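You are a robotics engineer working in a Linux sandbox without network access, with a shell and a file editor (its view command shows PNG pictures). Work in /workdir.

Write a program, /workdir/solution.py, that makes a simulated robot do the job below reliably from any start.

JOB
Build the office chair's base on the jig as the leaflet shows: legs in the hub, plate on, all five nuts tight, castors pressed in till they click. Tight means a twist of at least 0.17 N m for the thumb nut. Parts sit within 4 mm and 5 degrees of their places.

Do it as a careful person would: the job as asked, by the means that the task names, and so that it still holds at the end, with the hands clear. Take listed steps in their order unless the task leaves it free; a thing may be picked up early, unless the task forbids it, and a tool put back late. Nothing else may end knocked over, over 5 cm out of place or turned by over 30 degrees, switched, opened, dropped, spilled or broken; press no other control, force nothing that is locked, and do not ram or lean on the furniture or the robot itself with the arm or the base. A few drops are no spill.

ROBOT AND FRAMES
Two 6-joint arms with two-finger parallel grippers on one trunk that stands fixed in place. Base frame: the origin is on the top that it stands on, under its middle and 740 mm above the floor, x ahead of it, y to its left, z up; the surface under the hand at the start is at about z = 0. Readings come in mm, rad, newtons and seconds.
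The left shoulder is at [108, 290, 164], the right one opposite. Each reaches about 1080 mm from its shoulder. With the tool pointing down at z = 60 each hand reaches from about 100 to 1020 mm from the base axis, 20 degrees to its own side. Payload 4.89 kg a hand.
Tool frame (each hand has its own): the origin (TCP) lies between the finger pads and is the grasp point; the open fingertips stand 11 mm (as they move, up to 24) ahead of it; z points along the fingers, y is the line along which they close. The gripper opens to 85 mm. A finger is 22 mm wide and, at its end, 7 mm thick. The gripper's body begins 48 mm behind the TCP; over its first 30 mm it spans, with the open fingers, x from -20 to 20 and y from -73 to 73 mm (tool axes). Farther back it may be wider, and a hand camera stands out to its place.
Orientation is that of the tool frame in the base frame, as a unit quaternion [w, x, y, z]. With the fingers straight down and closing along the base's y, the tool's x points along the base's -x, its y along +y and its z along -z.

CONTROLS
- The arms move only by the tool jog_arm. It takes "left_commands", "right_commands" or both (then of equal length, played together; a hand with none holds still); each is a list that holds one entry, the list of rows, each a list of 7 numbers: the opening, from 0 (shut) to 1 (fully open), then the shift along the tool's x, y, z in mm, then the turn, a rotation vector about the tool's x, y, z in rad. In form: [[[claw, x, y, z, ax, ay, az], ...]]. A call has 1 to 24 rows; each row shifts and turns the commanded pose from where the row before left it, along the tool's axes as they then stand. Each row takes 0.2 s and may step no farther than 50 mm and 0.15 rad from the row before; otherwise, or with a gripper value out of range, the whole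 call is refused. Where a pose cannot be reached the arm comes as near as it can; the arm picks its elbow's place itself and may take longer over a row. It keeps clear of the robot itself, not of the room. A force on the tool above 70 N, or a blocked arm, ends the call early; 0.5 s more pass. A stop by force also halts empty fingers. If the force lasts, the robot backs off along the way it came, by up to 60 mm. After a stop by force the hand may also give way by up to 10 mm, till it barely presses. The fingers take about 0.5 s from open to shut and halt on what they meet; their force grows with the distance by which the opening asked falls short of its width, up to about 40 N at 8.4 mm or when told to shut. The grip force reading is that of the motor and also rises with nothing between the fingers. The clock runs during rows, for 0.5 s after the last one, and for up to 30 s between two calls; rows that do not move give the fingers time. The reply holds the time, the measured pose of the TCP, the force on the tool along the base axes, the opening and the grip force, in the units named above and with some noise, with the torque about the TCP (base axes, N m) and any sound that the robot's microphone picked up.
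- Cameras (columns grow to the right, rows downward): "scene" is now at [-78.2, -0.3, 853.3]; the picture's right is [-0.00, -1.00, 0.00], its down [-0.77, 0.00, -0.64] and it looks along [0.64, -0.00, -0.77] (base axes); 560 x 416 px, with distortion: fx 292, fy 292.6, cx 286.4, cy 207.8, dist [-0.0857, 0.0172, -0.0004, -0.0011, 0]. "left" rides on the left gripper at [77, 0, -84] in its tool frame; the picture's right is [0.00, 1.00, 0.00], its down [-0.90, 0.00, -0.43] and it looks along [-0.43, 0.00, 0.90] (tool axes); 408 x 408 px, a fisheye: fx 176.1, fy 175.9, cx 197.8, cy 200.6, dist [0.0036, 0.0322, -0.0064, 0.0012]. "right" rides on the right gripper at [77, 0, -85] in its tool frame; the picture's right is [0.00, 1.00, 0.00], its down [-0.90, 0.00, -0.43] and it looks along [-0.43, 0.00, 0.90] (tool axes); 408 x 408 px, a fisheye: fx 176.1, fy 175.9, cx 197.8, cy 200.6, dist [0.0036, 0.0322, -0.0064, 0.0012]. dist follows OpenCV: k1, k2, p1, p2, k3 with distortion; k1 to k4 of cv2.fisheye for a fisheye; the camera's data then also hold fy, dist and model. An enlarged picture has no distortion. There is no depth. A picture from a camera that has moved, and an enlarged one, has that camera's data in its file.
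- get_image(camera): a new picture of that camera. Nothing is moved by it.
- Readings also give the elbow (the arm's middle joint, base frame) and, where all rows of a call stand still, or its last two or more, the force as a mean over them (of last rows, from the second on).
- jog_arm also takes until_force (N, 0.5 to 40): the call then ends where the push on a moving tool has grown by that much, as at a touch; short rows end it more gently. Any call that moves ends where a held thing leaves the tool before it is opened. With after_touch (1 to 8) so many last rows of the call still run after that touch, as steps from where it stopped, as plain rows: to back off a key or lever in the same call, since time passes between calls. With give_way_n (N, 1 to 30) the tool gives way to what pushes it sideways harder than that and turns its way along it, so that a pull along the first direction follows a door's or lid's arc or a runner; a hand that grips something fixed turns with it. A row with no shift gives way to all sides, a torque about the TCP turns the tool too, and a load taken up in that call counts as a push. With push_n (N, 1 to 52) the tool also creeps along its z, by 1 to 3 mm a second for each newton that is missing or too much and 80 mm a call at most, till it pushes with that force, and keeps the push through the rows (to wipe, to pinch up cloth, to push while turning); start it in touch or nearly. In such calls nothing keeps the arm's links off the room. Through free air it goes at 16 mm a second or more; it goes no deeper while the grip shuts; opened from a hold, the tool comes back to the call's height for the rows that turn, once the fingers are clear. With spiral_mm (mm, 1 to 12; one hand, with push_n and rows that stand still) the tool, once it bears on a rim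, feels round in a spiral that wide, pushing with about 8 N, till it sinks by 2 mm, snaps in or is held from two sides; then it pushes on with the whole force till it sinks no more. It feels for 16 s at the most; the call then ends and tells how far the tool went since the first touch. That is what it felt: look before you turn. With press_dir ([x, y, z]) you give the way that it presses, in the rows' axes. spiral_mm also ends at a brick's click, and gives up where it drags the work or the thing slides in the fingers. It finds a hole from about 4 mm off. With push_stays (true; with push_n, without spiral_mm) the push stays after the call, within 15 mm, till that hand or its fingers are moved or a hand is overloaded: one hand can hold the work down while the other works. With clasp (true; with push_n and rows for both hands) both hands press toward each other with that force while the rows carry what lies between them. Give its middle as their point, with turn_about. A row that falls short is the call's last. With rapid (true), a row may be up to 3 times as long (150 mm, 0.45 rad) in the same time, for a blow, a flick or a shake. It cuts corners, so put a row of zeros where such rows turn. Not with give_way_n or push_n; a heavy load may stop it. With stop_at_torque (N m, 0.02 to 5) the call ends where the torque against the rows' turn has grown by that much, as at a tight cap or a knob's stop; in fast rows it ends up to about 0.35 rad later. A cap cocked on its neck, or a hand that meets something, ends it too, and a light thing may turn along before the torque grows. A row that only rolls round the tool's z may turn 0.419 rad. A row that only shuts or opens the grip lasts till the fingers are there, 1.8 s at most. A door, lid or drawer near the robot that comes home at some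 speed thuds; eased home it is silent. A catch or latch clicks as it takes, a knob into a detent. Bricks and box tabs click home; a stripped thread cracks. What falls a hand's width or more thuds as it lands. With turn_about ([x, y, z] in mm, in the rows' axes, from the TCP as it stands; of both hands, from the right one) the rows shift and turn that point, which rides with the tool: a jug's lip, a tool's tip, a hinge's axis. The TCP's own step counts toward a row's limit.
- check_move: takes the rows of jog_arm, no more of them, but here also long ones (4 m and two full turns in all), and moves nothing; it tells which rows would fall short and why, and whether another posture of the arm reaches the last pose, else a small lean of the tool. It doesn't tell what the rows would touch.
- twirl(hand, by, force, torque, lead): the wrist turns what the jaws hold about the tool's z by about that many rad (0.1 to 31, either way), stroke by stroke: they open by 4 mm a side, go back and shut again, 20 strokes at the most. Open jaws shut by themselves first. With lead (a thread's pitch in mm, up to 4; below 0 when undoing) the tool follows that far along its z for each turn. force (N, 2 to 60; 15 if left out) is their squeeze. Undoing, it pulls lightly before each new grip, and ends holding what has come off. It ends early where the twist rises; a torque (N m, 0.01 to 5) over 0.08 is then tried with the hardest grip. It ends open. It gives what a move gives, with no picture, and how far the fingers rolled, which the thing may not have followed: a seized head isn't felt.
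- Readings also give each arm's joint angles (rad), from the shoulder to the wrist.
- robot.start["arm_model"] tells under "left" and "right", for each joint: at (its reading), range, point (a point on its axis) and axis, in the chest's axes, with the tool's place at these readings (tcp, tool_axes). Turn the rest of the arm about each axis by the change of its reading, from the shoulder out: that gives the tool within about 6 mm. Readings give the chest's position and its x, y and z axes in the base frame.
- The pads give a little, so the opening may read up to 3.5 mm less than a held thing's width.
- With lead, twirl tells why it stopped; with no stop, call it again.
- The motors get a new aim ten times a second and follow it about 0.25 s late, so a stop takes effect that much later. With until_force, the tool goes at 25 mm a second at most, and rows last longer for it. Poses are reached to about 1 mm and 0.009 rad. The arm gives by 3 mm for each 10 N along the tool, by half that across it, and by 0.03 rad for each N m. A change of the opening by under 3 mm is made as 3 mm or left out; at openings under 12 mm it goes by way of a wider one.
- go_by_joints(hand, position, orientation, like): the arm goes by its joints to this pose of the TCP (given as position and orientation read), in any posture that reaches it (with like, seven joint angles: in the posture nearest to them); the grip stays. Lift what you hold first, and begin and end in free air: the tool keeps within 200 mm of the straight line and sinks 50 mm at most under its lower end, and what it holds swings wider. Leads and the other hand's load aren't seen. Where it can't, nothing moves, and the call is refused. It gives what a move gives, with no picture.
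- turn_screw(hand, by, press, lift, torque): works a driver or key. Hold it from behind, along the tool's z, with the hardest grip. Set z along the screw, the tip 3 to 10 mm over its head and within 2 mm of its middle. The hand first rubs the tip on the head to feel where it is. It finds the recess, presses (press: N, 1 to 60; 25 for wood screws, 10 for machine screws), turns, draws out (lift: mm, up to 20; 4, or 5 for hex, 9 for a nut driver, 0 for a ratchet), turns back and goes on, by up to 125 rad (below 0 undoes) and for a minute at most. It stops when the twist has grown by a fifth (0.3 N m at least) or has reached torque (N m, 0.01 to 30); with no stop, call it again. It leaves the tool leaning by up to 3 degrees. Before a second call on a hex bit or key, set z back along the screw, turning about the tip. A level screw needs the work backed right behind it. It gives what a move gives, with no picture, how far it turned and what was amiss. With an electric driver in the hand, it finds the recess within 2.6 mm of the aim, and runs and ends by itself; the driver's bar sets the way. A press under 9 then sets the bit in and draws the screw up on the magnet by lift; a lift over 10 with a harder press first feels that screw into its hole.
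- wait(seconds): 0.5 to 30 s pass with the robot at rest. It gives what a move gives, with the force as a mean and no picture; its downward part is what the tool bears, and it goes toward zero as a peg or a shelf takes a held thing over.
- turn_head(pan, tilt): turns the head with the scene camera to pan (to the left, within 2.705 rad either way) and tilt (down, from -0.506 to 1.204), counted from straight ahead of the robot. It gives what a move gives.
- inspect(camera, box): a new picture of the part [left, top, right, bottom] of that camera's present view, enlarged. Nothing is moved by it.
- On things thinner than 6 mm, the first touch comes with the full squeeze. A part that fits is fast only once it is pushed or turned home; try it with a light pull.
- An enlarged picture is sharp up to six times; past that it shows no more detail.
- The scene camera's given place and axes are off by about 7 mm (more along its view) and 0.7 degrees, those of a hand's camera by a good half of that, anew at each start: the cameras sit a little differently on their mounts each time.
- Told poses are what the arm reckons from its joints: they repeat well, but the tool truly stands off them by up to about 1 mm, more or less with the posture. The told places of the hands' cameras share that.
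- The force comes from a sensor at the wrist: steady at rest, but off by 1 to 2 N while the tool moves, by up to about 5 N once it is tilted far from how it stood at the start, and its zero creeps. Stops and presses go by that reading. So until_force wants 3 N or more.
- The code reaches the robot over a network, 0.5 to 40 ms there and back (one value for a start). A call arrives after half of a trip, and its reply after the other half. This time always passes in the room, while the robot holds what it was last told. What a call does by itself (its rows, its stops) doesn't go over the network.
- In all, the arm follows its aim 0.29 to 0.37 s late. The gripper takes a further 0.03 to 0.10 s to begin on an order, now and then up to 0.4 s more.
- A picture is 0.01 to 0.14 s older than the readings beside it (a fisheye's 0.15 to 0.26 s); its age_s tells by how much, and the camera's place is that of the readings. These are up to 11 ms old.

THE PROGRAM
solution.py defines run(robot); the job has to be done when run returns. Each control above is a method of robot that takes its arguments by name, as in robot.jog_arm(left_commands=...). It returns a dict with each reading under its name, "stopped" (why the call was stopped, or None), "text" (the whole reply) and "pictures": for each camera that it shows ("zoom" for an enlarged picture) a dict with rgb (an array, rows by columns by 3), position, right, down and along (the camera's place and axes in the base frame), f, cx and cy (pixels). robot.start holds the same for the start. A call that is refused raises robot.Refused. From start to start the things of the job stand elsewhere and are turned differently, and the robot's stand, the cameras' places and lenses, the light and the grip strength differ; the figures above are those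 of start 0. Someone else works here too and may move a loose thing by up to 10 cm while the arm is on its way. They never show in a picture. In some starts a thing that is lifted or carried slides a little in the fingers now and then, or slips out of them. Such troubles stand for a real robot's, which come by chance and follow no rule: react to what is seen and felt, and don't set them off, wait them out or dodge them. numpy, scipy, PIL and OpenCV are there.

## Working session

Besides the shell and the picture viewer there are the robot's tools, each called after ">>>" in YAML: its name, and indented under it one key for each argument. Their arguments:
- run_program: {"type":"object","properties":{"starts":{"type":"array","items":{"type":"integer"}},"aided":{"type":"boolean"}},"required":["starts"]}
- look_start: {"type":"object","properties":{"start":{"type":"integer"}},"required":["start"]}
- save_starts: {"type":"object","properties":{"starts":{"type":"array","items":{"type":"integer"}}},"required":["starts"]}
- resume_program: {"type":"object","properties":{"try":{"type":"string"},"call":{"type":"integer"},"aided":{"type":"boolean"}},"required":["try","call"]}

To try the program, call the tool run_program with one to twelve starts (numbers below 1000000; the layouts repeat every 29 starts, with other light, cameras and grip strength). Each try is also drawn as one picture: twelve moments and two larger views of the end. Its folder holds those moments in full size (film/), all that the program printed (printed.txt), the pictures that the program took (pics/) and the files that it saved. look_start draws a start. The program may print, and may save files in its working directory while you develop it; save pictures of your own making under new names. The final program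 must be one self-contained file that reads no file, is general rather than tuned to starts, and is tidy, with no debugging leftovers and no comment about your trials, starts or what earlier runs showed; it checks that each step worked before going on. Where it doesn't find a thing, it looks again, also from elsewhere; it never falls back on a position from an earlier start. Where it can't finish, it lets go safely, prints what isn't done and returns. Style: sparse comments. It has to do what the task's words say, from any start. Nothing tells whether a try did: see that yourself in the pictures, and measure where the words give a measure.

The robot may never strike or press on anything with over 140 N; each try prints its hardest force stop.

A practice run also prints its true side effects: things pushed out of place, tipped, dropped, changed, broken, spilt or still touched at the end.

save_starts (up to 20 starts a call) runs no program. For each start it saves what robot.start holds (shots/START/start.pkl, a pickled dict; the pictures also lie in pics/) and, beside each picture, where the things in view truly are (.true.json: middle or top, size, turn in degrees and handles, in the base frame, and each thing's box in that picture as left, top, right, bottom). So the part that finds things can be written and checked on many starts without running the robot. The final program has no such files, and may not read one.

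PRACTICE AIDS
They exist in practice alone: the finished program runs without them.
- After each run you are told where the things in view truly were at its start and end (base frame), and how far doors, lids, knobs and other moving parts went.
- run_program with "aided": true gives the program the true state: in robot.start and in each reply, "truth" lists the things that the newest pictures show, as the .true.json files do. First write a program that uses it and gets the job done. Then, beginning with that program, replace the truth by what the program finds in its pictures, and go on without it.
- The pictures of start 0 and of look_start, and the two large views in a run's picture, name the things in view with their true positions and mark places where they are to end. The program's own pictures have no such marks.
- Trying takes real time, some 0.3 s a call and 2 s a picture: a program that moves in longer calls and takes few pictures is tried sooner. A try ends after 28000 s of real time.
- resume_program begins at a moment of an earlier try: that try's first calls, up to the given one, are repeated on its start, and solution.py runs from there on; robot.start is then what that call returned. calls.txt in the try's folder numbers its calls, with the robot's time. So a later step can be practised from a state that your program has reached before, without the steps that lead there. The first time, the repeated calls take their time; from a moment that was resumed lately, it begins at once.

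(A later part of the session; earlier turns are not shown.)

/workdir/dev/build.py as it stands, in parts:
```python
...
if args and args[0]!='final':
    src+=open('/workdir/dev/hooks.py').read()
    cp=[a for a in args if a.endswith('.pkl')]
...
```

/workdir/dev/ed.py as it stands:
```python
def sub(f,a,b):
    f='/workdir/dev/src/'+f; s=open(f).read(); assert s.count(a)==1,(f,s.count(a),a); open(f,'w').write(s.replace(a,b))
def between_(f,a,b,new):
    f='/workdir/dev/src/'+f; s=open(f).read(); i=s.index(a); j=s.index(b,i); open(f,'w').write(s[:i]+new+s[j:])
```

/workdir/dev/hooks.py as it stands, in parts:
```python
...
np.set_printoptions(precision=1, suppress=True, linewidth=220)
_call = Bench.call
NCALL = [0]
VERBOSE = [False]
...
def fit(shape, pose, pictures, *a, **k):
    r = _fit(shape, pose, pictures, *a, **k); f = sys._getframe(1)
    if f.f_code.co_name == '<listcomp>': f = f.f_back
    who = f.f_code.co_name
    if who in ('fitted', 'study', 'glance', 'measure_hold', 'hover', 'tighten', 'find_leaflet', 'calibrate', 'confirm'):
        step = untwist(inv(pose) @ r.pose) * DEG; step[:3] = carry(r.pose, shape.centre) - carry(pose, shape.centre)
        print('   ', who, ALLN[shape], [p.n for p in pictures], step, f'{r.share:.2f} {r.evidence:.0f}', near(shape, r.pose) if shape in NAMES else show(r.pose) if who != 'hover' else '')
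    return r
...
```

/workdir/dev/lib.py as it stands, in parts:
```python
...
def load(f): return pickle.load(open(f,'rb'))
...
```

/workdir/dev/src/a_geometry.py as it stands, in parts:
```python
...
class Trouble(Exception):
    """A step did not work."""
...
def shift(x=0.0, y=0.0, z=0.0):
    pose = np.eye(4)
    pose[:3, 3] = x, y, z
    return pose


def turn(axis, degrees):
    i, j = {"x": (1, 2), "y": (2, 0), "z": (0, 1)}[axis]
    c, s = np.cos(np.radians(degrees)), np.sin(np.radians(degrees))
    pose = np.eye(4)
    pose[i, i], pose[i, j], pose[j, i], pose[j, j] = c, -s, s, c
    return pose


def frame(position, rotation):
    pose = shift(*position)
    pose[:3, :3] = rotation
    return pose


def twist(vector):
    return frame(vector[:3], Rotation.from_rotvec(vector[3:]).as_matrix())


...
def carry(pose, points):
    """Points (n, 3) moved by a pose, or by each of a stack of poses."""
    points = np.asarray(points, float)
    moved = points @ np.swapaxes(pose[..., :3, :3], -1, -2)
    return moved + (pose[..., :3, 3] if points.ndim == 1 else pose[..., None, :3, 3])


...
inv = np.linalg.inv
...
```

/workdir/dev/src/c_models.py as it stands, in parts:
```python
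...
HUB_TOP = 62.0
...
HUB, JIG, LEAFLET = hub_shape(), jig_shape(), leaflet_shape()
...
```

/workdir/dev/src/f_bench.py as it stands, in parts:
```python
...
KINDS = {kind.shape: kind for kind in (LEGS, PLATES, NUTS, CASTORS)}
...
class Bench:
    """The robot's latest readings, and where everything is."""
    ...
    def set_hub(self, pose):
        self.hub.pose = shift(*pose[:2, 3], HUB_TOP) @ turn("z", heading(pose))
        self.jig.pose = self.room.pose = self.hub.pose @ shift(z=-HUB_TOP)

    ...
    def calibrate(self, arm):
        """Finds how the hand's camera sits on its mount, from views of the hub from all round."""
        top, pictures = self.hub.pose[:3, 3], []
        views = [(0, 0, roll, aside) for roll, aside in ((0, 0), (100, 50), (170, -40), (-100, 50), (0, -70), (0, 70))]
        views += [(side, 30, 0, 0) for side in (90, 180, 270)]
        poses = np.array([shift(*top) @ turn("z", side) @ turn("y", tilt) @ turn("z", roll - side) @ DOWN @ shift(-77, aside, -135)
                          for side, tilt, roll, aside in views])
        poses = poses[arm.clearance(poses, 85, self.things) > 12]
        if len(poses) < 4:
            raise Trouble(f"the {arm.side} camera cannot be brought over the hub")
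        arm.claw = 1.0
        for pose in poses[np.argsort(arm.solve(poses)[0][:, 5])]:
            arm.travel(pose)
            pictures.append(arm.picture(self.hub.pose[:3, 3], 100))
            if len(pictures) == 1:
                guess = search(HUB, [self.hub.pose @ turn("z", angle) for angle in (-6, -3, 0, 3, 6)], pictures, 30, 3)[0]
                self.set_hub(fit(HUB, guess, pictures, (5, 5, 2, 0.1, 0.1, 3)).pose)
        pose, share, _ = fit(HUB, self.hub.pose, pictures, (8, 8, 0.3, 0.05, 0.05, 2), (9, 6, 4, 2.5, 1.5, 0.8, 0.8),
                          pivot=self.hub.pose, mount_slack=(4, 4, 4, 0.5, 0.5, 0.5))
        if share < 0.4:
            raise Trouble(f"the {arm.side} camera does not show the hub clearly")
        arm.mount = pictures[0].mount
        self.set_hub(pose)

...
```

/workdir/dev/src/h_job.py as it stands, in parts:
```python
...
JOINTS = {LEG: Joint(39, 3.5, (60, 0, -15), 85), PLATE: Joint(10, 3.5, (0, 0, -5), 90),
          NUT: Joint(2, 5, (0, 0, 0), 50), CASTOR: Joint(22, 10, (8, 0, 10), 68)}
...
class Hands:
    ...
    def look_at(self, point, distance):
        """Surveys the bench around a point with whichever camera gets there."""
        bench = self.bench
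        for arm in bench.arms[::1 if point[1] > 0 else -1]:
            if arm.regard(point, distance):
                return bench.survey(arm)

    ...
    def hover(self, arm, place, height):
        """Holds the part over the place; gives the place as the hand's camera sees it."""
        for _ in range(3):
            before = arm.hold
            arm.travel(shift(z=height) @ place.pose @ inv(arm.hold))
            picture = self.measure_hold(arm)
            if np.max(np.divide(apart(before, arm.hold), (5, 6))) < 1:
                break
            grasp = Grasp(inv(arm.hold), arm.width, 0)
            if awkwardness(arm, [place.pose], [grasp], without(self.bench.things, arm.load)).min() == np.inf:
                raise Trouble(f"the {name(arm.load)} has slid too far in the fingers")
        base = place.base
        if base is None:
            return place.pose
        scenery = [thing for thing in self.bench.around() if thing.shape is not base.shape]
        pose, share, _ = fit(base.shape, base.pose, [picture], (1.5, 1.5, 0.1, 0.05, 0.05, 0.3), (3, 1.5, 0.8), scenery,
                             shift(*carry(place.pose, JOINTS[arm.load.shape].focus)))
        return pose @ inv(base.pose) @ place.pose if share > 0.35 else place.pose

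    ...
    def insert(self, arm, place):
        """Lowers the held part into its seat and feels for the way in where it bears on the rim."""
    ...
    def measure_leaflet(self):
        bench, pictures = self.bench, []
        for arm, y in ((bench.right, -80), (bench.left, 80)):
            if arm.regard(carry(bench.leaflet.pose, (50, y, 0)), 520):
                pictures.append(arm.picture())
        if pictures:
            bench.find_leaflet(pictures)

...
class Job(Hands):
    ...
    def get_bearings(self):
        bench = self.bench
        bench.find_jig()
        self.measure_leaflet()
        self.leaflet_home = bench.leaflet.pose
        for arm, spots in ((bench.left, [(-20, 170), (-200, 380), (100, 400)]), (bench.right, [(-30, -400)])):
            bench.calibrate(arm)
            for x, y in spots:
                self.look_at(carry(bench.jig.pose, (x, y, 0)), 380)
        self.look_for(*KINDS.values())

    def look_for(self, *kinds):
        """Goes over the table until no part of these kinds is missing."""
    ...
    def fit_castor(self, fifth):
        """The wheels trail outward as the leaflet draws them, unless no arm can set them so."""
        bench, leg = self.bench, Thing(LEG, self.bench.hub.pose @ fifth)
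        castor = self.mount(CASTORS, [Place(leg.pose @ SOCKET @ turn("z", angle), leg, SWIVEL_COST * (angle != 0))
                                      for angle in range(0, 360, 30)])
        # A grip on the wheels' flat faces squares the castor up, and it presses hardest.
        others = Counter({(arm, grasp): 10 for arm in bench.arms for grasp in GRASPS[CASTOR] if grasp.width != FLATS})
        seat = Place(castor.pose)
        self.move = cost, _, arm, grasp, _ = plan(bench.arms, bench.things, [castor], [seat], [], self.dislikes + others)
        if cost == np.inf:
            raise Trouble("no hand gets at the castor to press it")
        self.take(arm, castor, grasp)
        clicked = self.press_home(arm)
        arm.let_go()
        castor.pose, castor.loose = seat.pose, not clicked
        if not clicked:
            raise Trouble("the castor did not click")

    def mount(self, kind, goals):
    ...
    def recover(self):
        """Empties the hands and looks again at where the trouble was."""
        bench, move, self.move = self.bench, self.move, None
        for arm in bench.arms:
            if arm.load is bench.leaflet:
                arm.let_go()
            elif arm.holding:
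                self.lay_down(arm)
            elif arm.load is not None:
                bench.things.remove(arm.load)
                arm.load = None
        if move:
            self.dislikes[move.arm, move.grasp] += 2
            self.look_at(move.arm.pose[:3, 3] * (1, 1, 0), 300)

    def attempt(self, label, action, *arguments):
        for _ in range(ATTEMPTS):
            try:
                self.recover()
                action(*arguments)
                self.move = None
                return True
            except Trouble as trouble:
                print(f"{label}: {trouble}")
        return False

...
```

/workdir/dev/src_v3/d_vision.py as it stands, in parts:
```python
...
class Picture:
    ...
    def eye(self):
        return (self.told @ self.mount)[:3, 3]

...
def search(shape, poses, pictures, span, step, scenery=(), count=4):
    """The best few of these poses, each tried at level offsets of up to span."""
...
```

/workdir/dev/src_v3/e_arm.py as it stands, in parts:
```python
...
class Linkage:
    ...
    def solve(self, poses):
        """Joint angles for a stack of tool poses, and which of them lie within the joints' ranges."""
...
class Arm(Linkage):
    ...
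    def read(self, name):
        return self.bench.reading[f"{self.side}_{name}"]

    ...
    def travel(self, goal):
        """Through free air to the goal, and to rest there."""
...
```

```bash
cd /workdir/dev; cat > /tmp/e.py <<'E'
import sys; sys.path.insert(0,'/workdir/dev')
from ed import *
between_('f_bench.py','        arm.claw = 1.0\n        for pose in poses[np.argsort','        if share < 0.4:','''        arm.claw, arm.mount, tops = 1.0, np.eye(4), []
        for pose in poses[np.argsort(arm.solve(poses)[0][:, 5])]:
            arm.travel(pose)
            picture = arm.picture(self.hub.pose[:3, 3], 100)
            guess = search(HUB, [self.hub.pose @ turn("z", angle) for angle in (-6, -3, 0, 3, 6)], [picture], 30, 3)[0]
            self.set_hub(pose := fit(HUB, guess, [picture], (5, 5, 4, 0.1, 0.1, 3)).pose)
            pictures.append(picture)
            tops.append(carry(inv(picture.told), pose[:3, 3]))

        def misses(numbers):
            seen = [carry(picture.told @ twist(numbers[:6]), top) for picture, top in zip(pictures, tops)]
            return np.r_[np.ravel(seen - np.r_[numbers[6:], HUB_TOP]), numbers[:3] / 4, np.degrees(numbers[3:6]) / 0.5]

        numbers = least_squares(misses, np.r_[np.zeros(6), top[:2]], loss="soft_l1").x
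        for picture in pictures:
            picture.mount = twist(numbers[:6])
        pose = frame((*numbers[6:], HUB_TOP), self.hub.pose[:3, :3])
        pose, share, _ = fit(HUB, pose, pictures, (8, 8, 0.3, 0.05, 0.05, 2), (4, 2.5, 1.5, 0.8, 0.8),
                             pivot=pose, mount_slack=(4, 4, 4, 0.5, 0.5, 0.5))
''')
sub('f_bench.py','''            self.set_hub(pose := fit(HUB, guess, [picture], (5, 5, 4, 0.1, 0.1, 3)).pose)
''','''            seen = fit(HUB, guess, [picture], (5, 5, 4, 0.1, 0.1, 3)).pose
            if not pictures:
                self.set_hub(seen)
''')
sub('f_bench.py','tops.append(carry(inv(picture.told), pose[:3, 3]))','tops.append(carry(inv(picture.told), seen[:3, 3]))')
sub('f_bench.py','''        if share < 0.4:
            raise Trouble(f"the {arm.side} camera does not''','''        if share < 0.6:
            raise Trouble(f"the {arm.side} camera does not''')
between_('h_job.py','        self.leaflet_home = bench.leaflet.pose\n','        self.look_for(*KINDS','''        for arm in bench.arms:
            bench.calibrate(arm)
        self.measure_leaflet()
        self.leaflet_home = bench.leaflet.pose
        for x, y in ((-20, 170), (-200, 380), (100, 400), (-30, -400)):
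            self.look_at(carry(bench.jig.pose, (x, y, 0)), 380)
''')
E
python3 /tmp/e.py; cd ../runs/022_start1; grep -v "find_leaflet\|push_n': [12][0-9]}\|push_n': 2}" printed.txt | sed -n '1,260p' | cut -c1-200
```

```text
== finding the jig call 0 t=0.0 real 0 missing [5, 1, 5, 5]
    calibrate hub [10] [-1.8  1.8  3.  -0.  -0.   0.2] 0.97 114 [617.  -58.8  65. ] ypr [-0.3 -0.  -0. ]
    calibrate hub [10, 12, 14, 16, 18, 20, 22, 24] [-2.1  4.  -0.8 -0.  -0.   0.3] 0.94 877 [614.9 -54.8  61.2] ypr [-0. -0. -0.]
  look_at #24 [595.  115.2   0. ] 380
    recognise leg [27] -> [395.2 390.1  23.2] ypr [ -37.6   -7.5 -173.3] 0.40 -7 | est-true [ 15.2 752.3  35.4] yaw 90.0 tilt 10 2.8s
    recognise thumb nut [28] -> [555.9 243.3  -0.2] ypr [178.7  -0.9   1.2] 0.87 22 | est-true [ 0.   0.6 -0.7] yaw 21.0 tilt 0 0.3s
    recognise thumb nut [29] -> [611.7 474.   -0.6] ypr [-177.1    0.8    0.5] 0.84 24 | est-true [ 0.6  0.1 -1.1] yaw -64.0 tilt 0 0.3s
    recognise thumb nut [30] -> [576.7 382.6  -0.3] ypr [-141.3    0.3   -0.6] 0.92 26 | est-true [-0.2  0.5 -0.8] yaw 62.0 tilt 0 0.3s
    recognise thumb nut [31] -> [514.6 224.6  -0.1] ypr [65.2  0.8 -0.2] 0.98 27 | est-true [-0.4  0.8 -0.6] yaw 42.0 tilt 0 0.3s
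    recognise castor [32] -> [493.6 345.9  25.4] ypr [-129.    -0.1   89.9] 0.93 92 | est-true [0.3 0.3 1.5] yaw -129.0 tilt 90 1.7s
    recognise castor [33] -> [806.6 103.   23.6] ypr [171.3  -0.1  89.7] 0.80 85 | est-true [-0.4 -0.1 -0.3] yaw 171.0 tilt 90 1.8s
    recognise castor [34] -> [440.4 160.8  24.1] ypr [-134.5   -0.4   90. ] 0.86 87 | est-true [-0.2  0.9  0.3] yaw -135.0 tilt 90 1.8s
    recognise castor [35] -> [563.2 211.5  25.1] ypr [-27.4   0.1 -89.6] 0.89 93 | est-true [-0.3  0.2  1.2] yaw -27.0 tilt 90 1.8s
    recognise castor [36] -> [801.2 316.4  24.8] ypr [-35.7  -0.4  91.1] 0.82 85 | est-true [-0.6  0.3  0.5] yaw -36.0 tilt 90 2.6s
  look_at #36 [415.1 325.3   0. ] 380
    recognise clamp plate [39] -> [785.1 434.8   1.2] ypr [61.3  0.1  0. ] 0.96 110 | est-true [1.1 0.8 0.7] yaw 79.0 tilt 0 0.5s
    recognise thumb nut [40] -> [376.3 454.8  -0.4] ypr [ 0.5  0.1 -0.6] 0.94 25 | est-true [ 0.3 -0.1 -0.9] yaw 68.0 tilt 0 0.3s
  look_at #40 [715.1 345.1   0. ] 380
    calibrate hub [46] [ -1.5  -2.4 -10.7  -0.    0.    0.2] 0.96 85 [610.4 -57.2  51.3] ypr [ 0.1  0.  -0. ]
    calibrate hub [46, 48, 50, 52, 54, 56, 58] [ 4.1  2.3 -0.2  0.   0.  -0.2] 0.94 777 [614.5 -55.   61.8] ypr [-0.  0.  0.]
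  look_at #58 [ 584.2 -454.9    0. ] 380
    recognise leg [61] -> [ 418.6 -605.9   52.2] ypr [90.   9.5  0.2] 0.97 138 | est-true [-1.3  1.4  0.7] yaw 90.0 tilt 10 2.2s
    recognise leg [62] -> [ 498.7 -605.9   52.9] ypr [89.9  9.7 -0.4] 0.96 137 | est-true [-1.   1.2  0.8] yaw 90.0 tilt 10 2.3s
    recognise leg [63] -> [ 736.8 -602.9   58.7] ypr [88.9 12.   0.1] 0.83 102 | est-true [-0.3  2.6  0.5] yaw 90.0 tilt 10 2.1s
  look_at #63 [ 524.1 -534.9    0. ] 280
  look_at #65 [ 764.1 -535.1    0. ] 280
    recognise leg [68] -> [ 578.5 -606.6   52.1] ypr [89.8  9.4 -0.4] 0.92 124 | est-true [-1.   0.7  0.6] yaw 90.0 tilt 10 2.1s
  look_at #68 [ 524.3 -294.9    0. ] 280
    recognise leg [71] -> [ 656.5 -601.     2. ] ypr [  91.7   -9.  -174.5] 0.82 40 | est-true [-7.2  6.4 18.3] yaw 90.0 tilt 10 2.2s
== leg 1 call 71 t=135.3 real 171 missing [0, 0, 0, 0]
    study leg [74, 76] [ 0.9 -0.8 -0.2  0.1  0.2  0.1] 0.86 192 | est-true [-0.4  0.6  0.5] yaw 90.0 tilt 10
    recognise leg [74, 76] -> [ 419.7 -606.5   52.5] ypr [90.   9.6  0.3] 0.87 195 | est-true [-0.4  0.6  0.5] yaw 90.0 tilt 10 4.4s
  take #76 right leg at [ 419.6 -455.4   17.5] cost 1.0 w 47.3 g [114.1   0.    0.8] ypr [180. -10. 180.] to seat [614.5 -55.   62. ] ypr [72.  0.  0.]
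    glance leg [78] [-0.   0.3  0.2 -0.1 -0.   0.1] 0.84 71 | est-true [-0.4  0.9  0.7] yaw 90.0 tilt 10
   -> width 47.6
  insert #81 
    fitted leg [85] [ 0.4  0.3 -0.8 -0.6  0.5 -0.5] 0.78 26 | est-true [0.5 0.  1.6] yaw 72.0 tilt 0
    hover hub [85] [ 0.2 -0.4 -0.1  0.  -0.   0. ] 0.96 88 
    #87 t=179.4 jog_arm {'until_force': 5} p=[649.7, 52.4, 63.1] F=[1.2, 0.9, -1.9] w=47.6 g=43.7 ['stopped in row 19 (right hand): TOUCH']
   -> depth [-0.6 -0.2 -0.3  0.1 -0.1  0.1]
    glance leg [90] [ 0.3 -0.6 -0.4 -0.8 -0.7  0.1] 0.89 79 | est-true [ 0.7 -0.3  1.5] yaw 72.0 tilt 0
== leg 2 call 90 t=182.6 real 226 missing [0, 0, 0, 0]
    study leg [95, 97] [ 0.4 -0.6  0.4  0.6 -0.3  0.1] 0.87 196 | est-true [-0.6  0.6  1.2] yaw 90.0 tilt 10
    recognise leg [95, 97] -> [ 499.5 -606.6   52.6] ypr [90.   9.4  0.2] 0.87 197 | est-true [-0.6  0.6  1.2] yaw 90.0 tilt 10 4.1s
  take #97 right leg at [ 499.4 -455.4   18.2] cost 2.7 w 45.4 g [137.1   0.    4.1] ypr [180. -10. 180.] to seat [614.5 -55.   62. ] ypr [144.   0.   0.]
    glance leg [99] [ 0.2 -0.  -0.  -0.   0.   0.1] 0.85 82 | est-true [-0.4  0.6  1.2] yaw 90.0 tilt 10
   -> width 45.6
  insert #102 
    fitted leg [106] [ 0.2 -0.   0.4  0.  -1.3 -0.2] 0.95 37 | est-true [-0.6 -0.3  2.1] yaw 144.0 tilt 0
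    hover hub [106] [ 0.2 -0.  -0.1  0.   0.  -0. ] 0.86 77 
    #108 t=223.5 jog_arm {'until_force': 5} p=[502.8, 26.0, 68.7] F=[1.2, -0.7, -3.1] w=45.6 g=43.5 ['stopped in row 19 (right hand): TOUCH']
   -> depth [ 0.3  0.   2.2  0.1 -0.2  0.1]
    glance leg [111] [-0.3 -0.2 -0.3  0.2 -0.2  0.1] 0.88 88 | est-true [-0.  -0.1  1.5] yaw 144.0 tilt 0
== leg 3 call 111 t=226.7 real 278 missing [0, 0, 0, 0]
  make_room #111 cost inf
  slide_leaflet #111 
  take #111 left leaflet at [ 242.3 -138.6  131.5] 
   -> width 3.2
    study leg [135, 137] [-0.2 -2.   0.4 -0.2 -2.4  1.1] 0.91 215 | est-true [-0.5  0.6  0.9] yaw 90.0 tilt 10
    recognise leg [135, 137] -> [ 739.4 -606.5   52.7] ypr [90.   9.6  0. ] 0.91 214 | est-true [-0.5  0.6  0.9] yaw 90.0 tilt 10 4.4s
  take #137 right leg at [ 739.5 -455.4   17.9] cost 0.8 w 47.3 g [109.9   0.    0.8] ypr [180.  10. 180.] to seat [614.5 -55.   62. ] ypr [-0.  0.  0.]
    glance leg [140] [-0.1  0.2  0.2 -0.  -0.1 -0. ] 0.93 113 | est-true [-0.6  0.9  1.1] yaw 90.0 tilt 10
   -> width 47.2
  insert #143 
    fitted leg [147] [-0.4  0.3  0.8 -0.4 -0.3  0. ] 0.85 57 | est-true [ 0.2 -0.2  1.8] yaw 0.0 tilt 0
    hover hub [147] [-0.1  0.  -0.   0.  -0.  -0. ] 0.94 65 
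    #149 t=324.6 jog_arm {'until_force': 5} p=[724.6, -55.3, 62.2] F=[1.0, 0.1, -1.7] w=47.2 g=43.6 ['stopped in row 19 (right hand): TOUCH']
   -> depth [-0.2  0.1 -0.4 -0.  -0.2  0. ]
    glance leg [152] [ 0.4  0.2 -0.9  0.1 -0.3  0.1] 0.95 110 | est-true [0.7 0.2 1. ] yaw 0.0 tilt 0
== leg 4 call 152 t=327.8 real 384 missing [0, 0, 0, 0]
    study leg [156, 158] [ 0.6 -0.2  0.7  0.4  0.   0.1] 0.91 216 | est-true [-0.4  0.5  1.4] yaw 90.0 tilt 10
    recognise leg [156, 158] -> [ 579.5 -606.8   52.8] ypr [90.   9.4 -0. ] 0.91 217 | est-true [-0.4  0.5  1.4] yaw 90.0 tilt 10 4.3s
  take #158 right leg at [ 579.6 -455.5   18.4] cost 3.9 w 47.3 g [109.9   0.    0.8] ypr [  0. -10. 180.] to seat [614.5 -55.   62. ] ypr [-144.    0.    0.]
    glance leg [161] [-0.   0.3 -0.1  0.   0.1 -0. ] 0.97 124 | est-true [-0.4  0.7  1.3] yaw 90.0 tilt 10
   -> width 47.2
  insert #164 
    fitted leg [167] [-0.4  0.1  1.1 -0.5  0.1  0.2] 0.80 22 | est-true [-0.9 -0.4  1.6] yaw -144.0 tilt 0
    hover hub [167] [ 0.9  0.4  0.  -0.  -0.   0.1] 0.88 10 
    #169 t=371.5 jog_arm {'until_force': 5} p=[526.6, -119.7, 99.6] F=[-2.1, 1.2, -3.0] w=47.2 g=43.4 ['stopped in row 5 (right hand): TOUCH']
    #170 t=384.0 jog_arm {'push_n': 11, 'spiral_mm': 4} p=[525.4, -119.8, 61.6] F=[3.2, 0.1, -4.0] w=47.2 g=43.4 ['the right tool went since the first touch: [-1.4, -0.3, 0.0]', 'stopped in row 6 (rig
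   -> depth [ 0.5 -0.6  0.4 -0.   0.3  0.2]
    glance leg [173] [-0.3  0.1 -0.6 -0.   0.  -0. ] 0.93 115 | est-true [-0.1  0.2  1.3] yaw -144.0 tilt 0
== leg 5 call 173 t=387.2 real 452 missing [0, 0, 0, 0]
  make_room #173 cost inf
    study leg [176, 178] [ 1.1  2.1  2.7 -3.7  1.9 -0.7] 0.33 -30 | est-true [-6.1  8.6 21. ] yaw 90.0 tilt 10
    recognise leg [176, 178] -> [ 659.7 -606.7   52.4] ypr [90.2  9.3  1.1] 0.92 239 | est-true [-0.8  0.6  1.5] yaw 90.0 tilt 10 4.1s
leg 5: there is no way to take a leg to its seat
    study leg [181, 183] [ 0.2  0.1 -0.8 -0.2  0.2 -0.1] 0.93 225 | est-true [-0.6  0.7  0.7] yaw 90.0 tilt 10
    recognise leg [181, 183] -> [ 659.5 -606.6   52.1] ypr [90.   9.4  0.8] 0.93 223 | est-true [-0.6  0.7  0.6] yaw 90.0 tilt 10 4.2s
  take #183 right leg at [ 659.4 -455.3   17.7] cost 0.1 w 47.3 g [112.   0.   1.] ypr [180.   0. 180.] to seat [614.5 -55.   62. ] ypr [-72.   0.   0.]
    glance leg [185] [ 0.1  0.   0.1 -0.1  0.  -0. ] 0.80 80 | est-true [-0.5  0.7  0.7] yaw 90.0 tilt 10
   -> width 47.2
  insert #188 
    fitted leg [192] [-0.4  1.1  0.2 -0.5 -0.2 -0.2] 0.91 50 | est-true [-0.9 -0.1  1.3] yaw -72.0 tilt 1
    hover hub [192] [ 0.   0.5 -0.  -0.  -0.  -0. ] 1.00 87 
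    #194 t=444.2 jog_arm {'until_force': 5} p=[649.6, -161.7, 62.2] F=[1.1, 0.1, -2.0] w=47.2 g=43.5 ['stopped in row 19 (right hand): TOUCH']
   -> depth [-0.9  0.7 -0.8 -0.3 -0.1 -0. ]
    glance leg [197] [-0.   1.2 -0.2  0.2 -0.2 -0. ] 0.84 82 | est-true [-0.8 -0.1  1.6] yaw -72.0 tilt 0
== clamp plate call 197 t=447.4 real 523 missing [0, 0, 0, 0]
    study plate [201, 203] [-1.  -0.4 -1.5  0.1 -0.2 -0. ] 0.94 214 | est-true [ 0.2  0.4 -0.8] yaw 79.0 tilt 0
    recognise clamp plate [201, 203] -> [784.2 434.4  -0.3] ypr [61.2 -0.1  0.1] 0.95 219 | est-true [ 0.2  0.4 -0.8] yaw 79.0 tilt 0 1.0s
  take #203 left clamp plate at [784.2 434.4   8.2] cost 0.4 w 55 g [-0.  -0.  24.8] ypr [-126.    0. -180.] to seat [614.5 -55.   62. ] ypr [-0.  0.  0.]
    glance plate [205] [-0.3  0.2  0.1 -0.   0.1  0. ] 0.95 102 | est-true [-0.2  0.6 -0.7] yaw 79.0 tilt 0
   -> width 53.2
  insert #208 
    fitted plate [212] [0.1 0.3 0.4 0.2 0.2 0.1] 0.95 90 | est-true [-0.1 -0.2  0. ] yaw 18.0 tilt 0
    hover hub [212] [ 2.1 -0.3  0.  -0.   0.   0. ] 0.83 3 
    #214 t=482.7 jog_arm {'until_force': 5} p=[617.0, -55.9, 95.4] F=[0.4, -0.1, -2.0] w=53.2 g=43.2 ['stopped in row 5 (left hand): TOUCH']
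    #215 t=486.9 jog_arm {'push_n': 11, 'spiral_mm': 4} p=[615.1, -55.3, 86.3] F=[0.1, -0.7, -1.9] w=53.2 g=43.7 ['the left tool went since the first touch: [-2.1, 0.4, -9.3]', 'stopped in row 6 (left
   -> depth [ 1.2  0.5 -0.1  1.4 -1.   0.3]
    glance plate [218] [ 1.1  0.4 -0.3  0.1  0.   0.2] 0.94 94 | est-true [-0.5  0.4 -0.8] yaw 18.0 tilt 0
== thumb nut 1 call 218 t=490.1 real 572 missing [0, 0, 0, 0]
    study nut [221, 223] [ 0.4 -0.5 -1.2 -2.5  0.6  0.3] 0.71 25 | est-true [-0.   0.3 -1.8] yaw 42.0 tilt 0
    recognise thumb nut [221, 223] -> [514.2 224.5  -1.3] ypr [-70.3  -0.1  -1.2] 0.71 26 | est-true [-0.6  0.6 -1.9] yaw 42.0 tilt 0 0.7s
  take #223 left thumb nut at [514.4 224.6   9.1] cost 0.4 w 24 g [ 0.  -0.  31.7] ypr [112.5   0.  180. ] to seat [660.8 -21.3  70.3] ypr [66.  0.  0.]
    glance nut [226] [ 0.1  0.  -0.  -0.1 -0.   0.1] 0.91 23 | est-true [-0.5  0.6 -1.9] yaw 42.0 tilt 0
   -> width 24.4
  insert #229 
    fitted nut [233] [ 1.2  0.3 -0.8  0.3 -0.8  0.7] 0.86 15 | est-true [ 0.5  0.2 -2.5] yaw 179.0 tilt 1
    hover plate [233] [ 1.4 -0.   0.   0.  -0.  -0. ] 0.96 26 | est-true [-0.2  0.  -0.5] yaw 18.0 tilt 0
    #235 t=523.4 jog_arm {'until_force': 3} p=[660.8, -21.4, 100.7] F=[0.2, -0.4, 0.6] w=24.4 g=43.7 ['stopped in row 11 (left hand): TOUCH']
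   -> depth [ 0.5 -1.  -2.1  0.2 -0.2  0.2]
    glance nut [238] [-0.1  0.1 -0.6 -1.3  0.4  0.6] 0.89 21 | est-true [-0.2 -0.2 -0.8] yaw 179.0 tilt 0
== thumb nut 2 call 238 t=526.6 real 614 missing [0, 0, 0, 0]
    study nut [242, 245] [ 0.2  0.1 -0.6 -0.4  2.2  0.9] 0.81 36 | est-true [-0.1  0.5 -1.4] yaw 62.0 tilt 0
    recognise thumb nut [242, 245] -> [577.4 383.2  -0.7] ypr [129.4  -1.1  -3.4] 0.81 37 | est-true [ 0.1  0.7 -1.2] yaw 62.0 tilt 0 0.7s
  take #245 left thumb nut at [577.1 382.7   9.8] cost 0.3 w 24 g [ 0.  -0.  31.7] ypr [-67.5   0.  180. ] to seat [557.2 -54.9  70.3] ypr [-150.    0.    0.]
    glance nut [247] [-0.1 -0.4  0.2  0.2  0.2 -0.1] 0.75 14 | est-true [-0.   0.3 -1. ] yaw 62.0 tilt 0
   -> width 24.4
  insert #250 
    fitted nut [253] [ 0.8 -0.4 -0.7  0.2 -0.2 -0.1] 0.71 10 | est-true [-0.5 -0.2 -1.7] yaw 142.0 tilt 3
    hover plate [253] [ 1.1  0.3  0.  -0.  -0.   0.1] 0.83 28 | est-true [-0.5  0.4 -0.5] yaw 18.0 tilt 0
    #255 t=559.4 jog_arm {'until_force': 3} p=[557.0, -54.7, 101.7] F=[0.6, 0.0, 0.6] w=24.4 g=44.2 ['stopped in row 10 (left hand): TOUCH']
   -> depth [-0.6  0.5 -1.   0.1  0.   0.2]
    glance nut [258] [ 0.3  0.1 -0.3  1.3 -0.5  0.2] 0.82 18 | est-true [-0.5  0.2 -0.5] yaw 143.0 tilt 0
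== thumb nut 3 call 258 t=563.0 real 654 missing [0, 0, 0, 0]
    study nut [262, 265] [-0.2 -0.5 -1.3 -1.4 -3.4  0.5] 0.80 34 | est-true [ 0.2 -0.5 -2.3] yaw 68.0 tilt 0
    recognise thumb nut [262, 265] -> [377.  454.6  -1.6] ypr [136.    3.3  -2.5] 0.77 32 | est-true [ 0.2 -0.3 -2.1] yaw 68.0 tilt 0 0.6s
  take #265 left thumb nut at [376.2 454.5   8.7] cost 0.6 w 24 g [ 0.  -0.  31.7] ypr [ 157.5    0.  -180. ] to seat [660.8 -88.7  70.3] ypr [-36.   0.   0.]
    glance nut [267] [ 0.3 -0.1  0.2  0.2  0.3 -0.3] 0.84 19 | est-true [ 0.5 -0.7 -2.1] yaw 68.0 tilt 0
   -> width 24.4
  insert #270 
    fitted nut [274] [-0.3  0.5 -0.2  0.6 -0.1 -0.7] 0.95 18 | est-true [ 0.2 -0.3 -2.3] yaw 31.0 tilt 4
    hover plate [274] [ 0.8  0.3 -0.   0.   0.   0.1] 0.91 26 | est-true [-0.7  0.3 -0.5] yaw 18.0 tilt 0
    #276 t=597.7 jog_arm {'until_force': 3} p=[661.3, -89.4, 100.0] F=[1.2, -0.8, 1.2] w=24.4 g=43.9 ['stopped in row 10 (left hand): TOUCH']
   -> depth [ 0.4 -0.2 -2.2  0.2 -0.2 -0.1]
    glance nut [279] [-0.1  0.5 -0.3 -0.8 -1.6 -1.5] 0.96 23 | est-true [-0.3  0.8 -0.5] yaw 30.0 tilt 0
== thumb nut 4 call 279 t=601.1 real 695 missing [0, 0, 0, 0]
    study nut [283, 285] [-0.4 -1.  -0.2  1.8 -1.1  1. ] 0.79 36 | est-true [ 0.2 -0.9 -1.3] yaw -64.0 tilt 0
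    recognise thumb nut [283, 285] -> [611.1 472.6  -0.8] ypr [-176.1   -0.6    2.4] 0.79 35 | est-true [ 0.2 -0.9 -1.3] yaw -64.0 tilt 0 0.7s
  take #285 left thumb nut at [611.2 473.1   9.7] cost 0.3 w 24 g [-0.  -0.  31.7] ypr [-112.5    0.  -180. ] to seat [596.8  -0.5  70.3] ypr [-177.    0.    0.]
    glance nut [287] [ 0.1  0.4 -0.2 -0.1 -0.1  0.2] 0.88 22 | est-true [ 0.3 -0.5 -1.5] yaw -64.0 tilt 0
   -> width 24.4
  insert #290 
    fitted nut [294] [-0.3 -1.1 -1.2  0.2  0.1 -0. ] 0.92 19 | est-true [-0.4 -0.8 -2.2] yaw -65.0 tilt 2
    hover plate [294] [ 1.  -0.2  0.  -0.   0.   0. ] 0.81 26 | est-true [-0.5 -0.2 -0.5] yaw 18.0 tilt 0
    #296 t=634.9 jog_arm {'until_force': 3} p=[597.5, -0.1, 101.2] F=[0.6, -0.5, 0.4] w=24.4 g=43.8 ['stopped in row 10 (left hand): TOUCH']
   -> depth [-0.3  0.6 -2.1  0.  -0.   0.3]
    glance nut [299] [ 0.5  0.2  0.1  1.6 -1.1 -1.7] 0.93 22 | est-true [ 0.3  0.8 -0.1] yaw -66.0 tilt 0
== thumb nut 5 call 299 t=638.1 real 736 missing [0, 0, 0, 0]
  make_room #299 cost inf
  put_aside #299 castor [589.7 219.2  25.2]
    study castor [302, 304] [-0.  -0.1 -1.1 -0.7 -0.1 -0.2] 0.89 173 | est-true [-0.3  0.1  0.1] yaw -27.0 tilt 90
    recognise castor [302, 304] -> [563.2 211.4  24.1] ypr [-27.3  -0.1 -90.3] 0.89 174 | est-true [-0.3  0.1  0.1] yaw -27.0 tilt 90 3.4s
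  take #304 left castor at [589.7 219.1  24.1] cost 4.0 w 55 g [ 20.  -28.5  35. ] ypr [180. -45.  90.] to table [573.1 414.3  24. ] ypr [  0.   0. -90.]
    glance castor [306] [ 0.1 -0.1  0.1  0.1 -0.  -0. ] 0.76 61 | est-true [-0.2 -0.1  0.2] yaw -27.0 tilt 90
   -> width 53.6
  set_down #309 
    fitted castor [311] [ 1.3  1.8  0.8  0.2  0.5 -0.5] 0.76 29 | est-true [-1.5 -0.   0.9] yaw 0.0 tilt 90
    #312 t=665.7 jog_arm {'until_force': 4} p=[592.4, 448.4, 52.4] F=[0.7, -0.2, 0.9] w=53.6 g=43.5 ['stopped in row 12 (left hand): TOUCH']
    study nut [317, 319] [ 0.  -0.3 -1.8  1.6 -0.8 -2.1] 0.80 31 | est-true [ 0.   0.2 -2.6] yaw 21.0 tilt 0
    recognise thumb nut [317, 319] -> [555.3 243.2  -1.9] ypr [87.8  1.6  2.7] 0.78 30 | est-true [-0.2  0.5 -2.4] yaw 21.0 tilt 0 0.6s
  take #319 left thumb nut at [556.  243.2   8.4] cost 1.5 w 24 g [-0.  -0.  31.7] ypr [ -90.    0. -180.] to seat [ 596.7 -109.4   70.3] ypr [-48.   0.   0.]
    glance nut [321] [-0.1 -0.4  0.2 -0.2 -0.1  0.2] 0.79 14 | est-true [-0.1 -0.1 -2.4] yaw 21.0 tilt 0
   -> width 22.8
  insert #324 
    fitted nut [328] [ 0.1  0.7  0.2 -0.1  0.7 -0. ] 0.82 13 | est-true [ 0.2  1.1 -2. ] yaw 155.0 tilt 3
    hover plate [328] [ 1.1  0.4  0.1  0.  -0.   0.1] 0.80 25 | est-true [-0.5  0.4 -0.4] yaw 18.0 tilt 0
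    #330 t=697.3 jog_arm {'until_force': 3} p=[597.5, -109.2, 99.8] F=[1.0, -0.2, 0.1] w=22.4 g=43.7 ['stopped in row 10 (left hand): TOUCH']
   -> depth [ 0.1  1.3 -2.   0.1  0.2 -0. ]
    glance nut [333] [ 0.3  0.4 -0.5  0.6 -0.3  0.6] 0.93 24 | est-true [ 0.  -0.1 -0.7] yaw 155.0 tilt 0
== castor 1 call 333 t=700.5 real 809 missing [0, 0, 0, 0]
    study castor [337, 339] [-0.2 -0.1  0.1  0.2 -0.1  0. ] 0.90 176 | est-true [-0.6 -0.2 -0.2] yaw 171.0 tilt 90
    recognise castor [337, 339] -> [806.3 102.9  23.7] ypr [171.1  -0.2  89.9] 0.91 177 | est-true [-0.6 -0.2 -0.2] yaw 171.0 tilt 90 4.9s
  take #339 left castor at [789.4 124.8  23.8] cost 6.5 w 57 g [20.  7. 33.] ypr [  90.   60. -180.] to seat [867.6 -55.1  82.7] ypr [-0.  0.  0.]
    glance castor [341] [ 0.4  0.1  0.   0.1  0.2 -0.1] 0.83 67 | est-true [-0.2 -0.1 -0.1] yaw 171.0 tilt 90
   -> width 57.2
  insert #344 
    fitted castor [347] [-0.2  0.9 -0.3 -0.2 -0.2  0.2] 0.76 57 | est-true [-0.1  1.6  0.1] yaw 1.0 tilt 0
    hover leg [347] [-0.3  2.1 -0.  -0.  -0.   0. ] 0.31 -15 | est-true [0.1 2.  1.8] yaw 0.0 tilt 0
    #349 t=741.5 jog_arm {'until_force': 5} p=[887.8, -49.0, 117.5] F=[2.5, -2.8, 0.7] w=57.2 g=43.9 ['stopped in row 12 (left hand): TOUCH']
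   -> depth [-0.   0.   1.5 -0.1  0.   0.1]
    glance castor [352] [ 0.4 -0.1  1.5  0.8  0.9  1. ] 0.94 78 | est-true [-0.   1.7  0.2] yaw 0.0 tilt 0
  take #352 left castor at [887.6 -55.2 101.7] cost 17.9 w 57 g [20.  7. 33.] ypr [ -90.  -60. -180.] to table [867.6 -55.1  82.7] ypr [-0.  0.  0.]
    glance castor [355] [ 0.7 -1.3  0.8  0.1 -0.1  0. ] 0.81 79 | est-true [ 0.3  0.5 -0.5] yaw 0.0 tilt 0
   -> width 57.6
  press_home #357 
== castor 2 call 363 t=768.0 real 891 missing [0, 0, 0, 0]
    study castor [368, 371] [ 0.9 -0.1 -0.3 -0.2 -1.   0.1] 0.85 170 | est-true [-0.4 -0.   0.4] yaw 1.0 tilt 90
    recognise castor [368, 371] -> [574.9 414.7  24.4] ypr [  0.9   0.  -90.1] 0.86 172 | est-true [-0.4 -0.   0.4] yaw 1.0 tilt 90 3.4s
  take #371 left castor at [594.6 434.   24.4] cost 9.5 w 57 g [20.  -5.7 34.7] ypr [-90.  45. 180.] to seat [409.8  93.9  82.7] ypr [144.   0.   0.]
    glance castor [374] [-0.2 -0.2  0.1  0.  -0.   0. ] 0.01 -84 | est-true [ 62.4 -18.2   0.5] yaw 1.0 tilt 90
castor 2: the castor is no longer where it was
  look_at #374 [593.5 484.6   0. ] 300
    recognise castor [377] -> [512.2 433.   25. ] ypr [  2.2   0.2 -90. ] 0.85 92 | est-true [0.5 0.7 0.9] yaw 2.0 tilt 90 1.7s
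    study castor [380, 383] [-0.3 -0.1 -0.6 -0.2  0.1 -0.6] 0.86 171 | est-true [0.2 0.6 0.3] yaw 2.0 tilt 90
    recognise castor [380, 383] -> [511.9 432.9  24.2] ypr [  2.1  -0.4 -90.2] 0.85 168 | est-true [0.2 0.6 0.3] yaw 2.0 tilt 90 3.3s
  take #383 left castor at [531.2 452.6  24.3] cost 9.5 w 57 g [20.  -5.7 34.7] ypr [ 90. -45. 180.] to seat [409.8  93.9  82.7] ypr [144.   0.   0.]
    glance castor [385] [-0.1 -0.   0.2 -0.  -0.1  0.2] 0.92 100 | est-true [0.1 0.6 0.5] yaw 2.0 tilt 90
   -> width 57.2
  insert #388 
    fitted castor [392] [ 0.1  0.3  0.6 -0.1  0.1  0.1] 0.80 47 | est-true [0.4 0.8 1.2] yaw 144.0 tilt 0
    hover leg [392] [ 0.2  0.9 -0.   0.  -0.   0.1] 0.93 20 | est-true [0.4 1.  1.8] yaw 144.0 tilt 0
    #394 t=833.7 jog_arm {'until_force': 5} p=[397.5, 111.0, 119.8] F=[2.1, -0.4, 0.8] w=57.2 g=42.9 ['stopped in row 12 (left hand): TOUCH']
   -> depth [ 0.1 -1.1  3.  -0.1 -0.  -0.1]
    study castor [401, 403] [ 0.2 -0.2  2.5  0.1  0.6 -0.1] 0.84 128 | est-true [-0.2 -0.4  1.2] yaw 144.0 tilt 0
    recognise castor [401, 403] -> [410.1  93.6  85.4] ypr [143.9   0.5   0.1] 0.84 129 | est-true [-0.2 -0.4  1.2] yaw 144.0 tilt 0 6.5s
  take #403 right castor at [393.7 105.7 104.2] cost 0.0 w 48.0 g [12.   0.  42.9] ypr [180.   0. 180.] to seat [ 692.5 -295.7   82.7] ypr [-72.   0.   0.]
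    glance castor [406] [ 0.2 -0.2 -0.1 -0.1  0.   0.1] 0.89 73 | est-true [-0.1 -0.5  1.1] yaw 144.0 tilt 0
   -> width 48.0
  insert #409 
    fitted castor [412] [-0.   0.7  0.9 -0.   0.2 -0.1] 0.82 64 | est-true [0.  1.1 0.8] yaw -72.0 tilt 0
    hover leg [412] [ 0.2  1.7 -0.   0.  -0.  -0. ] 1.00 34 | est-true [-0.6  0.5  1.8] yaw -72.0 tilt 0
    #414 t=886.5 jog_arm {'until_force': 5} p=[696.4, -306.1, 127.3] F=[1.2, -0.5, 1.0] w=48.0 g=43.3 ['stopped in row 13 (right hand): TOUCH']
   -> depth [-1.6  0.7  2.6 -0.   0.  -0.3]
    glance castor [417] [-0.2  1.8  2.4 -0.   0.5 -0.2] 0.87 66 | est-true [-0.5  1.   1.1] yaw -72.0 tilt 0
  take #417 right castor at [ 698.7 -314.8  101.7] cost 0.0 w 48.0 g [12.   0.  42.9] ypr [180.   0. 180.] to table [ 692.5 -295.7   82.7] ypr [-72.   0.   0.]
    glance castor [419] [-0.   0.7 -0.3  0.1 -0.1 -0.2] 0.60 24 | est-true [-0.3 -0.1 -1.6] yaw -72.0 tilt 0
   -> width 48.0
  press_home #421 
== castor 3 call 426 t=905.4 real 1052 missing [0, 0, 0, 0]
    study castor [430, 432] [ 0.  -0.1 -1.1  0.4  0.2 -0.1] 0.82 146 | est-true [0.3 0.2 0.4] yaw -129.0 tilt 90
    recognise castor [430, 432] -> [493.7 345.9  24.5] ypr [-128.8    0.1   90.3] 0.82 145 | est-true [0.3 0.2 0.4] yaw -129.0 tilt 90 3.2s
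  take #432 left castor at [466.3 342.2  24.4] cost 10.7 w 57 g [20.   7.8 31.1] ypr [ -90.  -75. -180.] to seat [692.9 185.7  82.7] ypr [-18.   0.   0.]
    glance castor [434] [ 0.1 -0.2  0.3 -0.  -0.1  0. ] 0.91 103 | est-true [0.4 0.  0.6] yaw -129.0 tilt 90
   -> width 57.2
  insert #437 
    fitted castor [440] [-0.1  0.4  0.7 -0.3 -0.9  0. ] 0.84 79 | est-true [-0.1  1.2  0.3] yaw -18.0 tilt 1
    hover leg [440] [ 0.3  0.4 -0.  -0.  -0.  -0. ] 0.87 10 | est-true [0.7 0.7 1.8] yaw 72.0 tilt 0
    #442 t=941.8 jog_arm {'until_force': 5} p=[715.5, 186.7, 115.0] F=[2.0, -3.1, 1.3] w=57.2 g=43.4 ['stopped in row 13 (left hand): TOUCH']
   -> depth [ 0.7  0.5  2.  -0.2  0.2 -0.2]
    study castor [447, 449] [-0.1 -0.2  0.8  0.3  0.2  0.2] 0.81 142 | est-true [-0.2  0.3 -0.5] yaw -18.0 tilt 0
    recognise castor [447, 449] -> [692.7 185.5  83.5] ypr [-17.8   0.2   0.3] 0.80 137 | est-true [-0.2  0.3 -0.5] yaw -18.0 tilt 0 8.4s
  take #449 left castor at [711.9 179.2 102.5] cost 0.0 w 48.0 g [12.   0.  42.9] ypr [180.   0. 180.] to seat [692.9 185.7  82.7] ypr [72.  0.  0.]
    glance castor [451] [ 0.2 -0.1  0.1  0.   0.  -0.1] 0.70 42 | est-true [ 0.   0.1 -0.4] yaw -18.0 tilt 0
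   -> width 48.0
  insert #454 
    fitted castor [456] [-0.2 -0.4  0.6 -0.1  0.1  0. ] 0.83 67 | est-true [-0.2 -0.1  0.2] yaw 72.0 tilt 0
    hover leg [456] [-0.4 -0.7 -0.  -0.  -0.   0.1] 0.98 34 | est-true [ 0.1 -0.4  1.8] yaw 72.0 tilt 0
    #458 t=980.2 jog_arm {'until_force': 5} p=[696.7, 197.0, 126.7] F=[1.5, -0.3, 0.7] w=48.0 g=43.8 ['stopped in row 13 (left hand): TOUCH']
   -> depth [-0.5  0.   1.8  0.1  0.1 -0. ]
    glance castor [461] [-0.2 -0.2  2.3  0.1  0.7  0. ] 0.89 70 | est-true [-0.1 -0.5  1. ] yaw 72.0 tilt 0
  take #461 left castor at [699.1 204.7 101.7] cost 0.0 w 48.0 g [12.   0.  42.9] ypr [180.   0. 180.] to table [692.9 185.7  82.7] ypr [72.  0.  0.]
    glance castor [463] [ 0.2  0.7  0.5 -0.  -0.1  0.1] 0.68 38 | est-true [ 0.2  0.5 -0.8] yaw 72.0 tilt 0
   -> width 48.0
  press_home #465 
== castor 4 call 472 t=1002.7 real 1181 missing [0, 0, 0, 0]
    study castor [475, 477] [ 0.4 -0.1 -0.   0.6  0.3 -0.3] 0.81 148 | est-true [0.2 0.8 0.2] yaw -135.0 tilt 90
    recognise castor [475, 477] -> [440.8 160.9  24.4] ypr [-134.2   -0.    90.6] 0.81 146 | est-true [0.2 0.8 0.2] yaw -135.0 tilt 90 3.8s
solution.py:1694: UserWarning: Gimbal lock detected. Setting third angle to zero since it is not possible to uniquely determine all angles.
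```

```bash
cd /workdir/dev; cat > /tmp/e.py <<'E'
import sys; sys.path.insert(0,'/workdir/dev')
from ed import *
sub('h_job.py','''        pose, share, _ = fit(base.shape, base.pose, [picture], (1.5, 1.5, 0.1, 0.05, 0.05, 0.3), (3, 1.5, 0.8), scenery,
                             shift(*carry(place.pose, JOINTS[arm.load.shape].focus)))
        return pose @ inv(base.pose) @ place.pose if share > 0.35 else place.pose''','''        pose, _, evidence = fit(base.shape, base.pose, [picture], (1.5, 1.5, 0.1, 0.05, 0.05, 0.3), (3, 1.5, 0.8), scenery,
                                shift(*carry(place.pose, JOINTS[arm.load.shape].focus)))
        return pose @ inv(base.pose) @ place.pose if evidence > 15 else place.pose''')
sub('h_job.py','''        if not clicked:
            raise Trouble("the castor did not click")''','''        if not clicked:
            self.dislikes += others
            raise Trouble("the castor did not click")''')
sub('h_job.py','''                self.move = None
                return True''','''                self.dislikes, self.move = Counter(), None
                return True''')
E
python3 /tmp/e.py; python3 - <<'E'
s=open('/workdir/dev/hooks.py').read()
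s=s.replace("_call = Bench.call\n","""import builtins, warnings
warnings.simplefilter('ignore')
LOG = open('log.txt', 'w')
def print(*a, **k):
    builtins.print(*a, file=LOG, flush=True)
    if not str(a[0]).startswith((' ', '==')): builtins.print(*a)
_call = Bench.call
""",1)
open('/workdir/dev/hooks.py','w').write(s)
E
python3 build.py dev
```

```text
1736 lines
```

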